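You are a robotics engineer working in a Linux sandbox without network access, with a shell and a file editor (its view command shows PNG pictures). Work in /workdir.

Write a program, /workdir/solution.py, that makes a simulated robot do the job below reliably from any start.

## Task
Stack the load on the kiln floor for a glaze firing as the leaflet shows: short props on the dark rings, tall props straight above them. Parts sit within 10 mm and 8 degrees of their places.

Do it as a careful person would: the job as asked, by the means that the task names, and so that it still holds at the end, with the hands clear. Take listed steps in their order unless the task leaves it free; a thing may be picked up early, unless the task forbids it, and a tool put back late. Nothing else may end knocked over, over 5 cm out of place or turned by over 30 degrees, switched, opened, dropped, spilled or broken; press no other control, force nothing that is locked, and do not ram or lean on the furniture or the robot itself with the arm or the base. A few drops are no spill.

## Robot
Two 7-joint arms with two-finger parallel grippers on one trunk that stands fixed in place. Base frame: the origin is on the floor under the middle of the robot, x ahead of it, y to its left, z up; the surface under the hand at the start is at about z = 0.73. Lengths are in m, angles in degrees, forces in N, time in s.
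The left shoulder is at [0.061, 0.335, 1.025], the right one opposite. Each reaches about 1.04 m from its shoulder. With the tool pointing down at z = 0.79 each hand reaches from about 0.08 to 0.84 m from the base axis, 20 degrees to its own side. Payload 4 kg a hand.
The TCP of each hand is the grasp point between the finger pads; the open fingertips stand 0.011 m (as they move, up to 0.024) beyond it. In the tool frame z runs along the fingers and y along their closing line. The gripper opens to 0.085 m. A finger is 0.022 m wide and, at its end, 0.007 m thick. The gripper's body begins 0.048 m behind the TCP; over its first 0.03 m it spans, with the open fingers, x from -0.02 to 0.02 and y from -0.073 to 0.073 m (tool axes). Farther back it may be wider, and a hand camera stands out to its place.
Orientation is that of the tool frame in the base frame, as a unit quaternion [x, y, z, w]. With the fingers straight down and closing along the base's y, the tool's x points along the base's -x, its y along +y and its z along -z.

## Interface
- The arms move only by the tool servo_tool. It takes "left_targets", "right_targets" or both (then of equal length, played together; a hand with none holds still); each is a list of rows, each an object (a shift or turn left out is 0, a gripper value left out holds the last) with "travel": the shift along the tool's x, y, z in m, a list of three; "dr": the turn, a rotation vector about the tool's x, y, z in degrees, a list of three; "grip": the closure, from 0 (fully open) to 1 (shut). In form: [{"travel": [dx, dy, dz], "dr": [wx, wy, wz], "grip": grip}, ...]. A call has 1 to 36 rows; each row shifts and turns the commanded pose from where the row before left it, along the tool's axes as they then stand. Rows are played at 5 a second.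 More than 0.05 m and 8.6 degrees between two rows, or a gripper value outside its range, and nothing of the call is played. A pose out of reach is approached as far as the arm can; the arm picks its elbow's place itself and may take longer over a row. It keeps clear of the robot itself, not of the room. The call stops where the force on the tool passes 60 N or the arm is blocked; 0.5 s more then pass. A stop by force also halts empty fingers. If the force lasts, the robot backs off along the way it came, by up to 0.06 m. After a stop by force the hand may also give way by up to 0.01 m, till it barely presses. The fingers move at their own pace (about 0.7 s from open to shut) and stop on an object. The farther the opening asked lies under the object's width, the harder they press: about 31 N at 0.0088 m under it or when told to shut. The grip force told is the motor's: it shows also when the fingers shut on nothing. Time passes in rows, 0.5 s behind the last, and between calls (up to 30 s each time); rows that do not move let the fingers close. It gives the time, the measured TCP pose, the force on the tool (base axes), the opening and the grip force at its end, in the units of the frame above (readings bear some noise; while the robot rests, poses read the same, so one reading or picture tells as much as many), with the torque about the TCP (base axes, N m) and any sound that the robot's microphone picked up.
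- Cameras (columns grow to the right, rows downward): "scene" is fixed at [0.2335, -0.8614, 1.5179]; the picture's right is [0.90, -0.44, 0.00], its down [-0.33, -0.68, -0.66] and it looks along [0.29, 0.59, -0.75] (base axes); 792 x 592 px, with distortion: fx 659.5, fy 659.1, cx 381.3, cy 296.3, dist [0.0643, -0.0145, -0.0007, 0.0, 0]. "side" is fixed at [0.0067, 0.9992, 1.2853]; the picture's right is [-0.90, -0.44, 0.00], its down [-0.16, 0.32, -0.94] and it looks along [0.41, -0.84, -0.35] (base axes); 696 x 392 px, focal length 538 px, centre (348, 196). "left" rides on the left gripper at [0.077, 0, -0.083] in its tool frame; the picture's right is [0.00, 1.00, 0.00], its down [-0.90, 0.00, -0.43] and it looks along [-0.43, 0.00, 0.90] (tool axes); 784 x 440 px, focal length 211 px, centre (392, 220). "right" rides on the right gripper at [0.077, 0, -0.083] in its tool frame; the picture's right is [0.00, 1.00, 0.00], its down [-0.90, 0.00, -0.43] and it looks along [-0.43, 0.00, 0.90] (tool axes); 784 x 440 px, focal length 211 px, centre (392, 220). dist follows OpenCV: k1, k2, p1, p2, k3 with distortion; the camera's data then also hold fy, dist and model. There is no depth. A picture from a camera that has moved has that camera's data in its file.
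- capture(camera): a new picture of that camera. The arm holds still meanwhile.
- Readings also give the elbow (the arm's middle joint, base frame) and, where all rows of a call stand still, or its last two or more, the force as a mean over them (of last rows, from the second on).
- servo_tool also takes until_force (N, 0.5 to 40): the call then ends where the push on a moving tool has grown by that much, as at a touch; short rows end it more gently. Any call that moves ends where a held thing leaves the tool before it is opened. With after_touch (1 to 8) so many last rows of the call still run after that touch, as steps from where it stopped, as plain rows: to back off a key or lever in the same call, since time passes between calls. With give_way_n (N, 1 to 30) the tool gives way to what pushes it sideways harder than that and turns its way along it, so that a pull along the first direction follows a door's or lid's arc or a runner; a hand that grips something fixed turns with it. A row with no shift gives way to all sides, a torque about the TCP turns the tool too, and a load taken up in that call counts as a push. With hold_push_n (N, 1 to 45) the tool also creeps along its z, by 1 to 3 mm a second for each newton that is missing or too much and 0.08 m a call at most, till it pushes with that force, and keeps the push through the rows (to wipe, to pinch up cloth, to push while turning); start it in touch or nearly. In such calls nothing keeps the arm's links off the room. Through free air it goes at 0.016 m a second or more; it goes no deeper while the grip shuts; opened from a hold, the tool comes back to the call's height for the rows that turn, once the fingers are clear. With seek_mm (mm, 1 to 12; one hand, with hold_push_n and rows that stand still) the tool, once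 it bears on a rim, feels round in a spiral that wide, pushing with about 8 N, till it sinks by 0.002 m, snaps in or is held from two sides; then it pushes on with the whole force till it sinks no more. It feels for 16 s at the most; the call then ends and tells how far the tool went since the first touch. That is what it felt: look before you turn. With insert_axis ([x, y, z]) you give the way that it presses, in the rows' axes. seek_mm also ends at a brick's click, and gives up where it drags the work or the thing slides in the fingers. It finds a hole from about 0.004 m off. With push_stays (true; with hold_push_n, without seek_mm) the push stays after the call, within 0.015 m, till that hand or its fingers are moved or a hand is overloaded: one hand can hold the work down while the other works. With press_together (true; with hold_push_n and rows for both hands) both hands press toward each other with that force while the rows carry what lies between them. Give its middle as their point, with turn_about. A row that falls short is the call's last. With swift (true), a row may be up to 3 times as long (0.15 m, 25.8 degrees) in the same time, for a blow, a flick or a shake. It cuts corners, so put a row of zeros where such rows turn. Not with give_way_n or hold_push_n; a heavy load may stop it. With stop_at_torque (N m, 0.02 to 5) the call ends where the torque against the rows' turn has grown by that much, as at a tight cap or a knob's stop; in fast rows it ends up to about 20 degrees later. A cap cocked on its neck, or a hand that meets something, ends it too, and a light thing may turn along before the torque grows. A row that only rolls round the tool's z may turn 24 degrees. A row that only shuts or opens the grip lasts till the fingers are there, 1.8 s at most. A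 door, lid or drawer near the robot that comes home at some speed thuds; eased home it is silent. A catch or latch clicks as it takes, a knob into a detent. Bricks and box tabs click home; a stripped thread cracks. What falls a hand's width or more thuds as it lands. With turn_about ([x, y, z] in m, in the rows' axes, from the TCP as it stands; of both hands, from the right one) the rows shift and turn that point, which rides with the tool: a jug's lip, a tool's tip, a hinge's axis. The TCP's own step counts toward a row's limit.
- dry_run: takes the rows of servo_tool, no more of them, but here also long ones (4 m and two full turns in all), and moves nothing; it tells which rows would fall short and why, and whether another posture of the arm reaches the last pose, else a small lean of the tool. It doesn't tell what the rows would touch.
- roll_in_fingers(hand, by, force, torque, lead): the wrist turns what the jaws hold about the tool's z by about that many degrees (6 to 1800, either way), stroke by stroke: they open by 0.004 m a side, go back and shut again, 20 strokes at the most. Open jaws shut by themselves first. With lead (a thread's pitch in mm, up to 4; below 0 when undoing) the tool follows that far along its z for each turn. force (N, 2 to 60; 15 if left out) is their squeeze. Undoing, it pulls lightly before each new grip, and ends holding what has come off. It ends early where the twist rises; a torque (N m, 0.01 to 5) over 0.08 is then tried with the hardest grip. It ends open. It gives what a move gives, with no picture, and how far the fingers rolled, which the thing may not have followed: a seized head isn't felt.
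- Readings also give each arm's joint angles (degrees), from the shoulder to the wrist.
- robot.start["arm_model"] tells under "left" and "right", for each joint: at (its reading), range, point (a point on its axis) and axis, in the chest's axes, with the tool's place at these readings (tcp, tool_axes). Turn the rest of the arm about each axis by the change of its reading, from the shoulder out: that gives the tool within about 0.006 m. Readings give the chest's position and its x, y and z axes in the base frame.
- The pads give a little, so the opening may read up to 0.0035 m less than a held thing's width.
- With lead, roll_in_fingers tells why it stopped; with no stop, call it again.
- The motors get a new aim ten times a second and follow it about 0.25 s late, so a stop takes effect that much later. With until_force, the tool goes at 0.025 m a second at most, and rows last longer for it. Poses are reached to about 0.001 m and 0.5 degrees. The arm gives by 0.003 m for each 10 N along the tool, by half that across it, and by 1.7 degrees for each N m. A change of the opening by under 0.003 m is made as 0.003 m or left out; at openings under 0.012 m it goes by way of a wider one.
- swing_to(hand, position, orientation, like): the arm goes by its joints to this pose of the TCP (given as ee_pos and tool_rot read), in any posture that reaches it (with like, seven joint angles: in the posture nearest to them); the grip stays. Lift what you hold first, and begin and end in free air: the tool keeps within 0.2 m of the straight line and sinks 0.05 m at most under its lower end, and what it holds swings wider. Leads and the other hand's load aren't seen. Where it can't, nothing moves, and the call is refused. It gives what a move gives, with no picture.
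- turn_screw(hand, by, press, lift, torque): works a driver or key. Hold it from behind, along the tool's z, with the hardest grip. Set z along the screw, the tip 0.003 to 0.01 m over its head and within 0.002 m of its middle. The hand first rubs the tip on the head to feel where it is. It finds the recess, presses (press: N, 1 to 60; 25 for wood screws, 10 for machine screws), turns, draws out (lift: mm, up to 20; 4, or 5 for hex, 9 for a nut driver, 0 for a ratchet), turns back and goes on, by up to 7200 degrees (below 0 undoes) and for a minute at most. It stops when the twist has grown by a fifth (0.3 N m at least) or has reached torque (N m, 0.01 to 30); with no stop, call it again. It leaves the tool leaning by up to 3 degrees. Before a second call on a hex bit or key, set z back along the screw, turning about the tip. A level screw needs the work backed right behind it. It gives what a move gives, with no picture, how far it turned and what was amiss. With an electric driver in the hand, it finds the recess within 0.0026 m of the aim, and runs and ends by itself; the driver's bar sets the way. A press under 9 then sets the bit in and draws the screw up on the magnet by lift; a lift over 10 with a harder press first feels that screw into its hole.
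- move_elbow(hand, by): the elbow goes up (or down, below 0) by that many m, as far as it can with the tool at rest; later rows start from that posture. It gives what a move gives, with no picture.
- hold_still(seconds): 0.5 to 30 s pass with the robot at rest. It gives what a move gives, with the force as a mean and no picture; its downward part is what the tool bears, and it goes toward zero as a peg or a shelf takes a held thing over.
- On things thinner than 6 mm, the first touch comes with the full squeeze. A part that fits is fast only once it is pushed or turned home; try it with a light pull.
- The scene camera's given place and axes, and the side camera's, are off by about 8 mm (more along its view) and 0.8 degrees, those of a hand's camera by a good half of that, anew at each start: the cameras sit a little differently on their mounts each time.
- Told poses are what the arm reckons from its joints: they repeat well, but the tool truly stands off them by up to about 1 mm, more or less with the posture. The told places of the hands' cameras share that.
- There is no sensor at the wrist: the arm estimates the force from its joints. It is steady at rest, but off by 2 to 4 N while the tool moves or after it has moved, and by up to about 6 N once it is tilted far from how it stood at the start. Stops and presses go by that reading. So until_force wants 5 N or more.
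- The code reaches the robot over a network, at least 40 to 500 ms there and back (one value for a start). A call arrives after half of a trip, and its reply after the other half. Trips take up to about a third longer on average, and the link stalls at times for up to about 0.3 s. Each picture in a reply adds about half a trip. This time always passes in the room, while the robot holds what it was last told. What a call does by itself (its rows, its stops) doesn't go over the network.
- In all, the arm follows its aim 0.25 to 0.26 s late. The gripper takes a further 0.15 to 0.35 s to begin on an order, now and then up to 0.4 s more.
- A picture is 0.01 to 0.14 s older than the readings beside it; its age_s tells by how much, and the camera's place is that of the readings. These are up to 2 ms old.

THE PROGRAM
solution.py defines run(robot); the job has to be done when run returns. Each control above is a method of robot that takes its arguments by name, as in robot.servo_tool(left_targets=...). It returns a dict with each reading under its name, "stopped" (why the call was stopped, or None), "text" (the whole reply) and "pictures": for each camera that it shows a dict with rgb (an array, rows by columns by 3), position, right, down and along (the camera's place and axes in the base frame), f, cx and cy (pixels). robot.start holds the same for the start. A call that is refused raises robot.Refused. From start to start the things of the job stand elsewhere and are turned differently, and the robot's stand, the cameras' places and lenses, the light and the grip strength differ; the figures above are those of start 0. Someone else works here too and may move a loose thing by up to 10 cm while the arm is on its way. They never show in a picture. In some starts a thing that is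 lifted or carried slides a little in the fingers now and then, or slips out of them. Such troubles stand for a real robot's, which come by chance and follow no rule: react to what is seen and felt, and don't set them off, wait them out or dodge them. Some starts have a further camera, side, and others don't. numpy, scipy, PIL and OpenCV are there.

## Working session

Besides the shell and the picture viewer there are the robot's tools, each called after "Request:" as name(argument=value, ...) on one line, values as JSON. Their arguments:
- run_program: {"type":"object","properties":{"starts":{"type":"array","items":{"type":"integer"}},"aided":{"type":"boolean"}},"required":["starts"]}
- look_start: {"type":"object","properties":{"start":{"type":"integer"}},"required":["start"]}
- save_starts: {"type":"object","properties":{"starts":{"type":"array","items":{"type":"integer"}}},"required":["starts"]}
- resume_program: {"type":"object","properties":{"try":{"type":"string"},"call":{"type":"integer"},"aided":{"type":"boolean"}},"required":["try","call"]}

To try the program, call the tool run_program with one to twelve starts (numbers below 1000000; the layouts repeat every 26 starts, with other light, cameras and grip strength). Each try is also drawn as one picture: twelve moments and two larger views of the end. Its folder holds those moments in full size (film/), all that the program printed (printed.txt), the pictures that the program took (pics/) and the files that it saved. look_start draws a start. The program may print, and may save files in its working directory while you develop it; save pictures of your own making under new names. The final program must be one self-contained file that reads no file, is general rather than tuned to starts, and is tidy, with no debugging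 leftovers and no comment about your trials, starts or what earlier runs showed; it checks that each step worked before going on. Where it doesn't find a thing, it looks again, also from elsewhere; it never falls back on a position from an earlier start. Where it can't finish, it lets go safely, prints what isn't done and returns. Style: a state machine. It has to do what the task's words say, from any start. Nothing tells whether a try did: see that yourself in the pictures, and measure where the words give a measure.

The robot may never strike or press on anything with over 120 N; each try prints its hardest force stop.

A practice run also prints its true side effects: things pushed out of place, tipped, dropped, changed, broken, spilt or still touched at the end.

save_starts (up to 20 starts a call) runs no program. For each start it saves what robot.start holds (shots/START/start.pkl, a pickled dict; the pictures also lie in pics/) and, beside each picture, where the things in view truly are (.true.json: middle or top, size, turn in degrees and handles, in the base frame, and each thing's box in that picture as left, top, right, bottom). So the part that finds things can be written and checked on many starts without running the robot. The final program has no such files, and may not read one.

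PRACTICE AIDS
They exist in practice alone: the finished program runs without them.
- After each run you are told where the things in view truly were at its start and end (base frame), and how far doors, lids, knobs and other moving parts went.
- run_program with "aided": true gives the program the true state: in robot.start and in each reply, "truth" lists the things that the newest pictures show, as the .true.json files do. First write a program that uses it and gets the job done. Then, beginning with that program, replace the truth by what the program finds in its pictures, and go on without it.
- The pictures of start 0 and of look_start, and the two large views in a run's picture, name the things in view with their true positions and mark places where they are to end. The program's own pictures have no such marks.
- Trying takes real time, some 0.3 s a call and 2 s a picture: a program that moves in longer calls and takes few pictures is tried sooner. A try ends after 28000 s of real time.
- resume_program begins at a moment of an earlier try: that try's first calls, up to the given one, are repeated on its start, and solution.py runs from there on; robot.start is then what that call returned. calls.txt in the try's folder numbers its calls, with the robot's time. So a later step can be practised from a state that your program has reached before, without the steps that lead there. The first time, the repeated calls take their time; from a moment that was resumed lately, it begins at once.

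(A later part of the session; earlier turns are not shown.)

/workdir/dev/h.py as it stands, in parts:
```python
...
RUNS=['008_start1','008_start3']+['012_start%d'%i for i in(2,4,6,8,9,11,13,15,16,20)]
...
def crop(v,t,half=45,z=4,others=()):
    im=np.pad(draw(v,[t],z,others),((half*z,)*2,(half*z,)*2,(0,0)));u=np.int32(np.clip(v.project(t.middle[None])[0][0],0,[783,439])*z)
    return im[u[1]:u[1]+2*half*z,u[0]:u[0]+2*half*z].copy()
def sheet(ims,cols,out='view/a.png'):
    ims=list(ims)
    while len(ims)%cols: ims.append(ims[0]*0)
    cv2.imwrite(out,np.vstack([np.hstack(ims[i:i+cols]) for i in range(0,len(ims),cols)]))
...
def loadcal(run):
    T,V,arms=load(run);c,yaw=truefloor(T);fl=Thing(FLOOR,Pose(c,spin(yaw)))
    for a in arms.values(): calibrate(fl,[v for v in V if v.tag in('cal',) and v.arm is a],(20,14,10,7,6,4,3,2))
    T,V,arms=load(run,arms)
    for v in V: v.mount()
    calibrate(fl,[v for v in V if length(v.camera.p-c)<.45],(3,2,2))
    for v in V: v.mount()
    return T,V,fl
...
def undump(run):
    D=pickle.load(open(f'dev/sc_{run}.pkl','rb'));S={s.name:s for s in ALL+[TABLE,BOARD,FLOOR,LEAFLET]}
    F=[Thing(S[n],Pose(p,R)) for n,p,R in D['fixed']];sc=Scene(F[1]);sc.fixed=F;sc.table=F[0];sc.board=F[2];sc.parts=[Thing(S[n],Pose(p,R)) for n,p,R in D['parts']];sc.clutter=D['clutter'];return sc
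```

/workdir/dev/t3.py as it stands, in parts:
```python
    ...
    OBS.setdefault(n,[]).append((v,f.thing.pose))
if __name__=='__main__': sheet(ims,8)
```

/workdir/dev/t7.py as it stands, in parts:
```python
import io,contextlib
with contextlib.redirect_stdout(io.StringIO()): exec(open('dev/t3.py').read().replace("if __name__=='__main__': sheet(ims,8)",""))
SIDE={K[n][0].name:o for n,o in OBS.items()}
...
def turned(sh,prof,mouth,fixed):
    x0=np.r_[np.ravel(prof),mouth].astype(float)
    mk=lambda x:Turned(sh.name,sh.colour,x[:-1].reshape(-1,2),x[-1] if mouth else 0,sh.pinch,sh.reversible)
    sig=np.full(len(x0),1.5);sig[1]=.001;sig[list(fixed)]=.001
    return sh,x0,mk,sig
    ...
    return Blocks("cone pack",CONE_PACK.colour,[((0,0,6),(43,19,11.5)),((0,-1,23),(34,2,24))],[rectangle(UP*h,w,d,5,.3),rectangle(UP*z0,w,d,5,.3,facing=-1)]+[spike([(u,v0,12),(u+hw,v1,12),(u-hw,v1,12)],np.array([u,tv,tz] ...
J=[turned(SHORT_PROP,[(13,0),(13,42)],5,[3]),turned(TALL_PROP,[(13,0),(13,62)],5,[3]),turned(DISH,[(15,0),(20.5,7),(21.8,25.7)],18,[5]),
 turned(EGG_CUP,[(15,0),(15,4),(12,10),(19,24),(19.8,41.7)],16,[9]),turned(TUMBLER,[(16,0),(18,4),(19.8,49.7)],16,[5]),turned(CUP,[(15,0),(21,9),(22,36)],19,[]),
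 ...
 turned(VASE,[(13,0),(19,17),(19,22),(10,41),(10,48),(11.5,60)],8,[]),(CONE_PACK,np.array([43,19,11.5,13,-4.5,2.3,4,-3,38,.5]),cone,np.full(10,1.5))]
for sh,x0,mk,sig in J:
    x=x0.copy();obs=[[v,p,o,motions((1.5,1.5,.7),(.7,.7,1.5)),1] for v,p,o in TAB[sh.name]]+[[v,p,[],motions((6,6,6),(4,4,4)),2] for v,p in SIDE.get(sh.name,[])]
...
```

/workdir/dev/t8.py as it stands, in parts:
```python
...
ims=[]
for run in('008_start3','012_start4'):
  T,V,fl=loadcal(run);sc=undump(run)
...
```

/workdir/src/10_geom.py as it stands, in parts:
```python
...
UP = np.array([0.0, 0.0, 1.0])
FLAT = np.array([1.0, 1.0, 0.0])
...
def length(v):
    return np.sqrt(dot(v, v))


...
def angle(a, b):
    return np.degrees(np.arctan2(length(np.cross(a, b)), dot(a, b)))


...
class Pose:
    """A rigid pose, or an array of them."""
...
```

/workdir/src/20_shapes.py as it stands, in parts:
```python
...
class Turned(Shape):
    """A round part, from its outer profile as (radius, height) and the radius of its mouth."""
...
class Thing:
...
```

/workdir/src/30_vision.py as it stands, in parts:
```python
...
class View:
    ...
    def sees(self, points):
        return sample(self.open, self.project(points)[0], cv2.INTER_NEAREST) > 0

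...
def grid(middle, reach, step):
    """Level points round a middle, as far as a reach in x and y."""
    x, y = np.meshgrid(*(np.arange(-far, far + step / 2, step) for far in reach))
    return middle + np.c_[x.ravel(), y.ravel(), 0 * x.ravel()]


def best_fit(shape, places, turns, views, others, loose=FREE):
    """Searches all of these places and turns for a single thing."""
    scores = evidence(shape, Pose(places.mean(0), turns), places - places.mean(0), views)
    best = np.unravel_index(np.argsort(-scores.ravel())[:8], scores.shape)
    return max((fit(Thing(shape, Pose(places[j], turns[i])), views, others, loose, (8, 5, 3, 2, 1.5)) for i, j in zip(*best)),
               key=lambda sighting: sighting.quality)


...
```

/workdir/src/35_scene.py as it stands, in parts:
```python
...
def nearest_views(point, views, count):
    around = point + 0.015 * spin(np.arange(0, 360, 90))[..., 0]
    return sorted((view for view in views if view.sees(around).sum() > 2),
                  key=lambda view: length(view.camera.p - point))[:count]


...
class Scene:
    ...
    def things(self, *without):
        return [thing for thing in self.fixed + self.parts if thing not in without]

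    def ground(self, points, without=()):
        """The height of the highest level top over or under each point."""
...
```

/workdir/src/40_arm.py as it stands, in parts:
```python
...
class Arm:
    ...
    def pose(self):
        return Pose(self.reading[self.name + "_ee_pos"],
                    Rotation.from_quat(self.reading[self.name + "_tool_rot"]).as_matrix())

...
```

View /workdir/view/fused2.png

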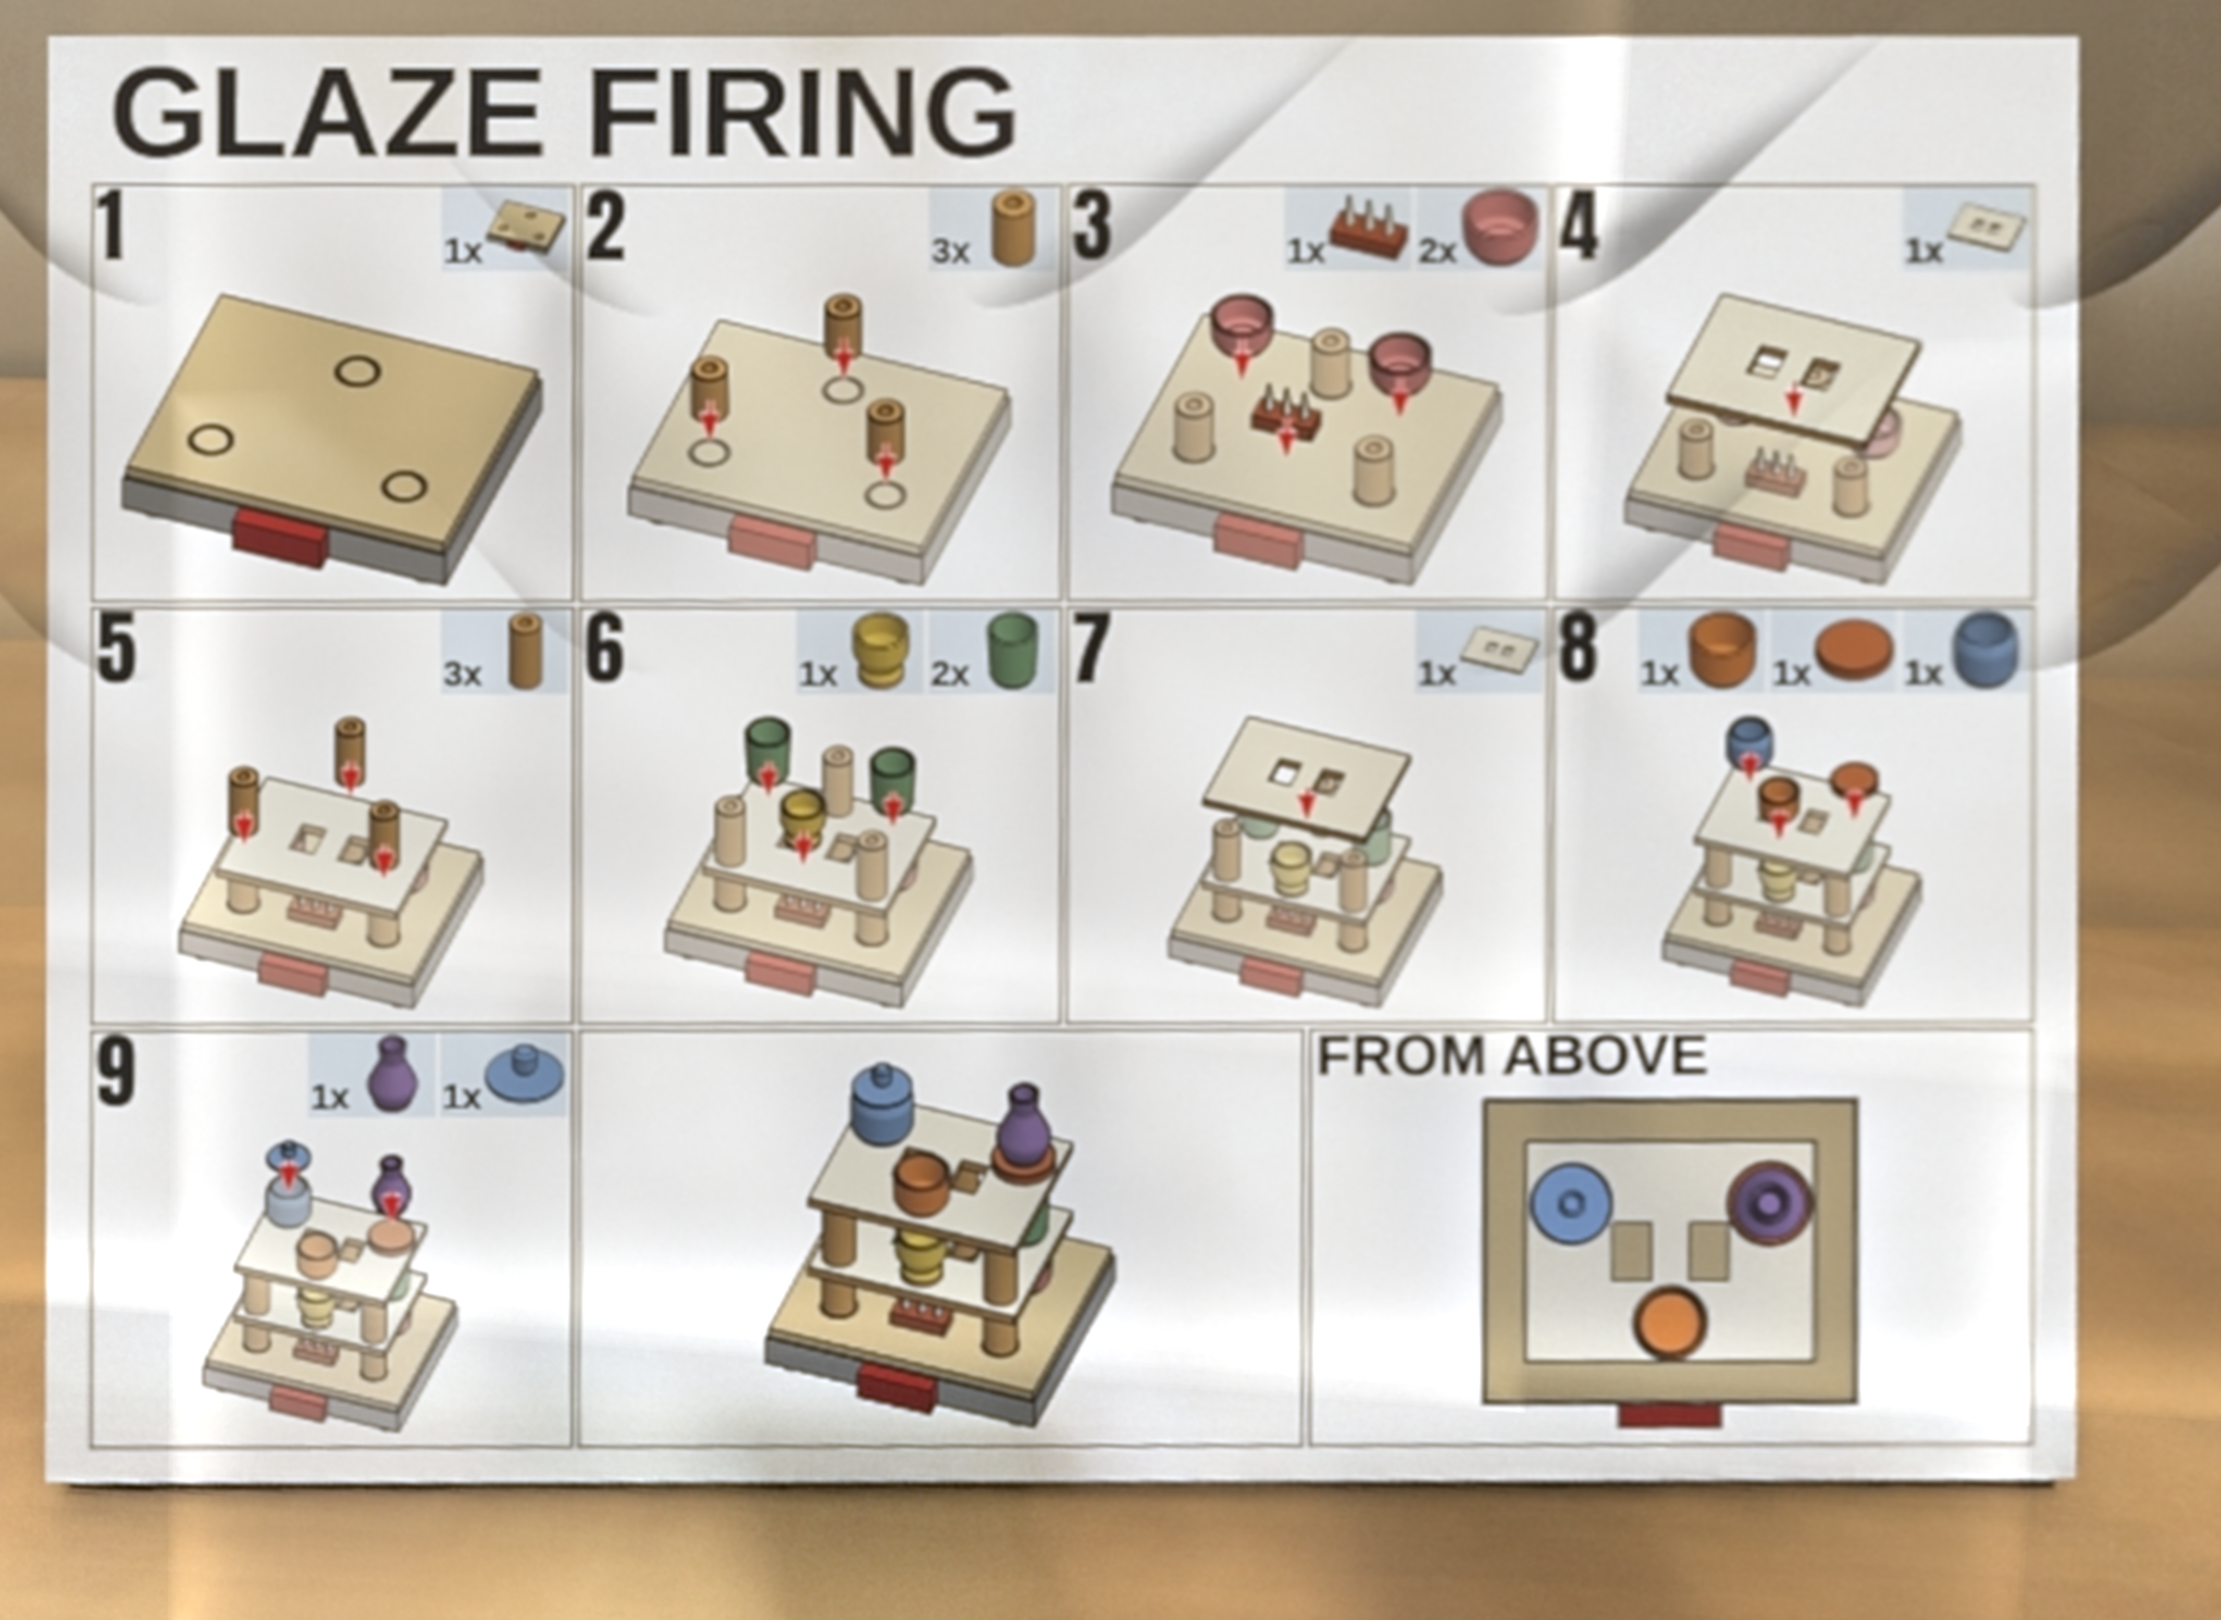

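View /workdir/start0/pics/000_scene.png

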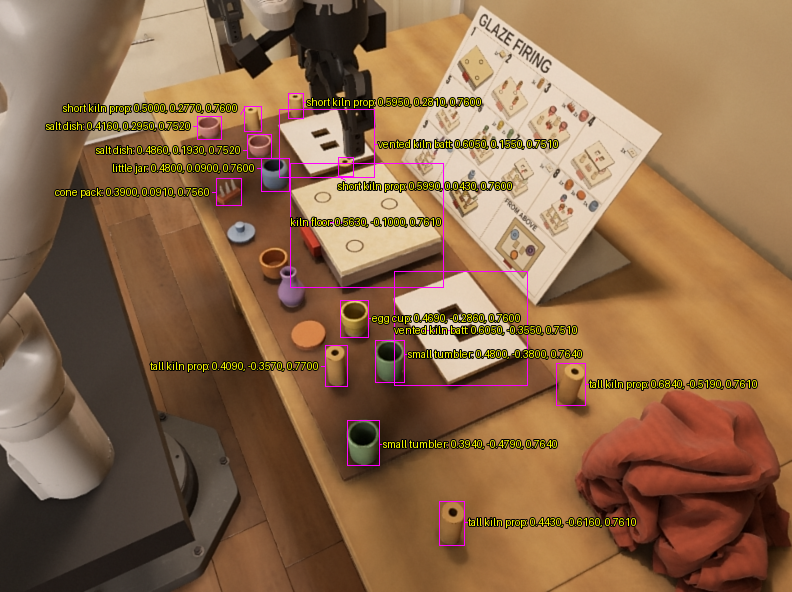

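```bash
cd /workdir && cat > dev/t9.py <<'EOF'
src=open('dev/t7.py').read()
i=src.index("J=[turned(SHORT");j=src.index("for sh,x0,mk,sig in J:")
src=src[:i]+"J=[turned(VASE,p,8,[]) for p in ([(13,0),(20,19),(20,25),(10.5,46),(10,54),(12.5,66)],[(13,0),(20,17),(20,28),(10,48),(10,58),(12,70)],[(14,0),(20,15),(19.5,28),(10,46),(10,54),(12.5,64)])]\n"+src[j:]
exec(src)
EOF
OMP_NUM_THREADS=1 python3 dev/t9.py
```

```text
vase 32 0.5 0.54 [12.5, 0.0, 21.0, 19.3, 19.5, 24.7, 10.5, 45.8, 10.9, 53.9, 12.1, 63.3, 9.0]
vase 32 0.44 0.46 [14.6, -0.0, 20.9, 18.3, 19.2, 26.8, 10.0, 47.8, 9.6, 57.9, 11.4, 67.5, 8.7]
vase 32 0.54 0.54 [15.7, -0.0, 21.0, 16.8, 19.0, 26.7, 10.5, 45.6, 10.8, 54.0, 12.2, 62.9, 8.8]
```

```bash
cd /workdir && cat > dev/t10.py <<'EOF'
import io,contextlib
with contextlib.redirect_stdout(io.StringIO()): exec(open('dev/t3.py').read().replace("if __name__=='__main__': sheet(ims,8)",""))
ims=[]
for v,p in OBS['vase']:
    t=Thing(VASE,p);print(length(v.camera.p-t.middle),angle(v.camera.p-t.middle,p.axis))
    h=int(211*.05/length(v.camera.p-t.middle));ims.append(cv2.resize(crop(v,t,h,6),(480,480),interpolation=cv2.INTER_AREA))
T,V,fl=loadcal('012_start4');sc=undump('012_start4')
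t=[p for p in sc.parts if p.shape is VASE][0]
for v in nearest_views(t.middle,V,4):
    h=int(211*.06/length(v.camera.p-t.middle));ims.append(cv2.resize(crop(v,t,h,8),(480,480),interpolation=cv2.INTER_AREA))
sheet(ims,4)
EOF
OMP_NUM_THREADS=1 python3 dev/t10.py
```

```text
0.1375207395338319 50.43833665215734
0.09931851375336614 60.60427966979078
0.08516341021797272 98.74040152703226
0.11476931305041049 41.4086348850163
```

View /workdir/view/a.png

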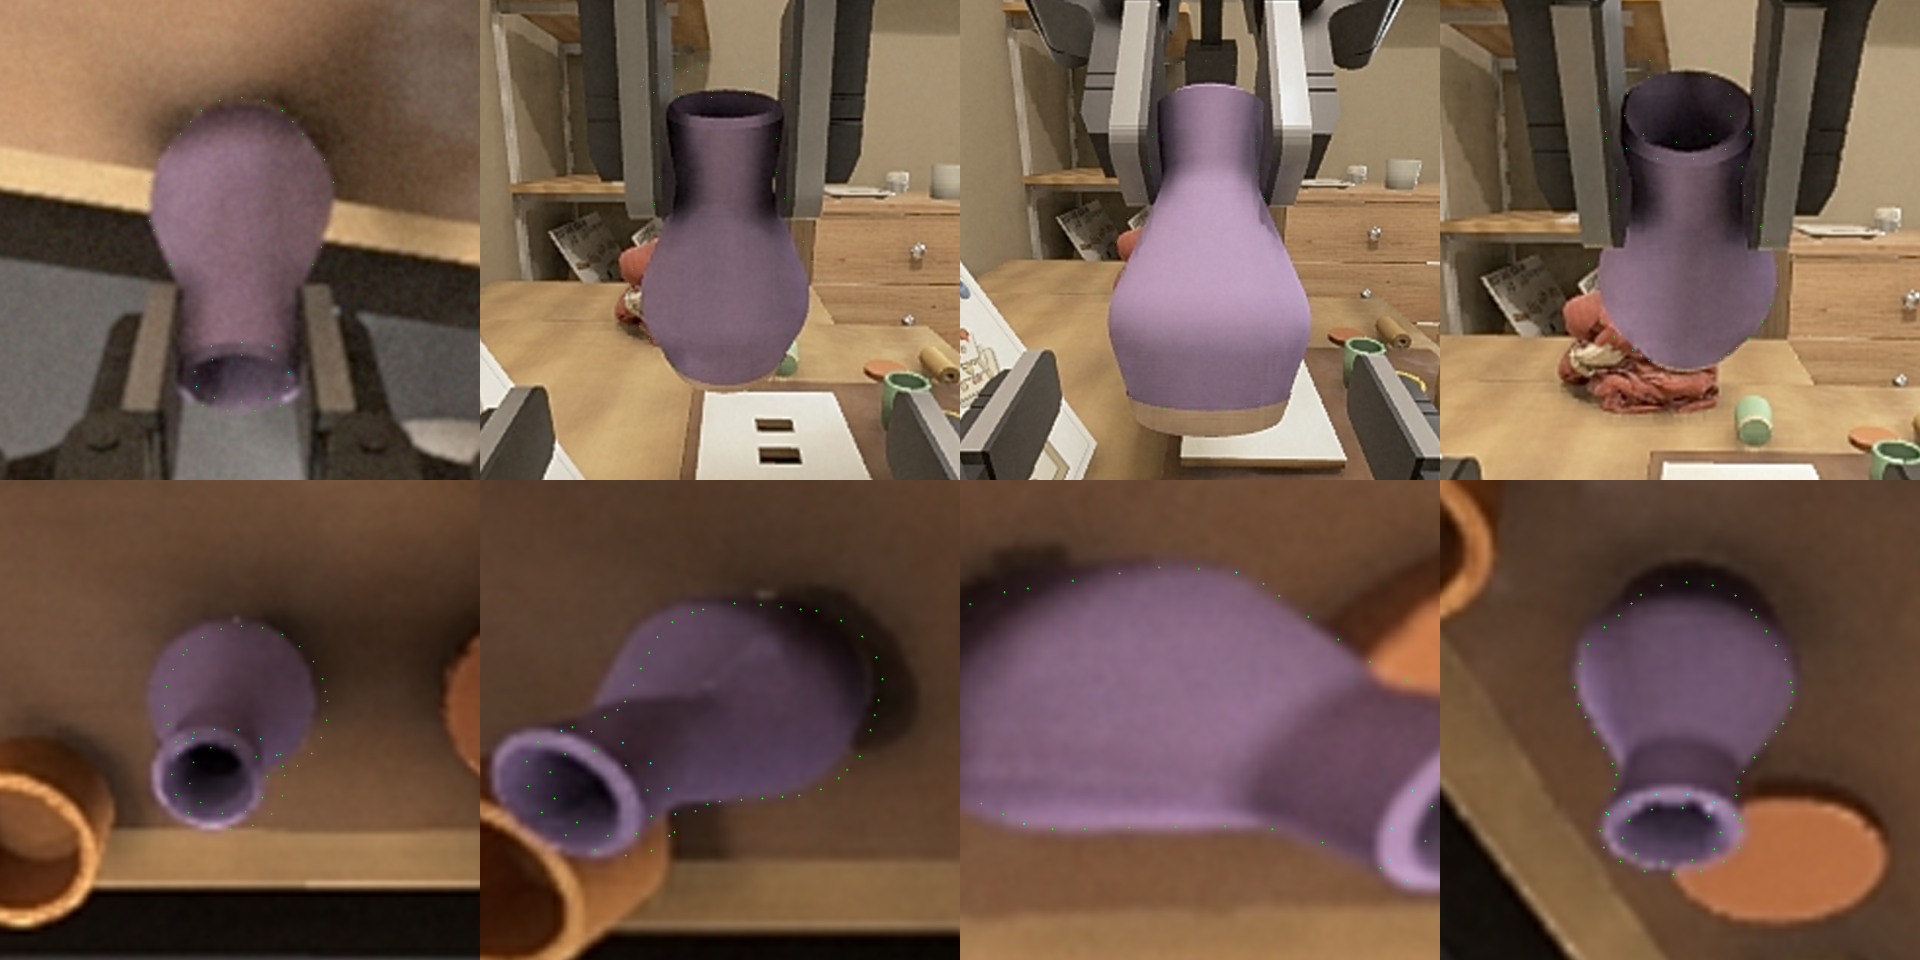

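```bash
cd /workdir && cat > dev/t9.py <<'EOF'
exec(open('dev/h.py').read())
def good_views(p,V,n):
    G=[v for v in V if v.sees(p[None])[0] and angle(p-v.camera.p,v.camera.axis)<48]
    return sorted(G,key=lambda v:length(v.camera.p-p))[:n]
D=[]
for run in RUNS[1:]:
    T,V,fl=loadcal(run);sc=undump(run)
    t=[p for p in sc.parts if p.shape is VASE]
    if not t: continue
    t=t[0];N=good_views(t.middle,V,4)
    z=sc.ground(t.pose.p[None],[t])[0]
    D.append([N,Pose(t.pose.p*FLAT+UP*z),[o for o in sc.things(t) if length(o.middle-t.middle)<.15]])
    del V
def mk(x): return Turned('vase',VASE.colour,np.r_[x[0],0,x[1:-1]].reshape(-1,2),x[-1],VASE.pinch)
def score(x,upd=False):
    s=mk(x);Q=[]
    for d in D:
        if upd:
            f=best_fit(s,grid(d[1].p,(.008,.008),.002),np.eye(3)[None],d[0],d[2],SLIDING);d[1]=Pose(f.thing.pose.p)
        else: f=fit(Thing(s,d[1]),d[0],d[2],SLIDING,(2,1.5))
        Q.append(f.edges)
    return np.array(Q)
for H in (58,60,62,64,66,68):
    x=np.array([14,20,H*.3,20,H*.38,10.3,H*.73,12,H,8.6]);print(H,score(x,True).round(2),score(x).mean().round(3),flush=True)
x=np.array([14,20,18,20,24,10.3,46,12,63,8.6]);score(x,True)
best=score(x).mean()
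for step in (1.5,1,.5,.3):
    for i in range(len(x)):
        for sg in(1,-1):
            while True:
                y=x.copy();y[i]+=sg*step*(2 if i in(2,4,6) else 1)
                if y[2]>=y[4]: break
                q=score(y).mean()
                if q>best+.001: best,x=q,y
                else: break
    print(score(x,True).round(2),x.round(1).tolist(),flush=True);best=score(x).mean()
EOF
OMP_NUM_THREADS=1 python3 dev/t9.py
```

```text
58 [0.51 0.52 0.53 0.55 0.5  0.51 0.51 0.53 0.52 0.58] 0.521
60 [0.57 0.57 0.6  0.6  0.54 0.57 0.54 0.59 0.55 0.61] 0.572
62 [0.61 0.61 0.62 0.62 0.57 0.59 0.59 0.62 0.59 0.64] 0.602
64 [0.69 0.74 0.73 0.76 0.65 0.67 0.66 0.72 0.69 0.68] 0.697
66 [0.63 0.67 0.69 0.7  0.66 0.64 0.65 0.67 0.66 0.61] 0.651
68 [0.57 0.59 0.63 0.65 0.61 0.57 0.6  0.61 0.61 0.55] 0.595
[0.69 0.77 0.76 0.78 0.65 0.69 0.67 0.73 0.69 0.69] [15.5, 20.0, 15.0, 20.0, 24.0, 11.8, 46.0, 12.0, 64.5, 8.6]
[0.7  0.76 0.76 0.79 0.66 0.69 0.67 0.73 0.7  0.68] [15.5, 20.0, 17.0, 20.0, 24.0, 11.8, 46.0, 12.0, 64.5, 8.6]
[0.73 0.8  0.78 0.8  0.68 0.71 0.69 0.75 0.71 0.71] [15.0, 20.5, 18.0, 20.5, 23.0, 11.3, 47.0, 12.0, 64.0, 8.6]
[0.74 0.79 0.79 0.81 0.67 0.71 0.7  0.76 0.71 0.72] [15.0, 20.5, 18.0, 20.5, 23.0, 11.0, 47.0, 12.3, 64.0, 8.6]
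```

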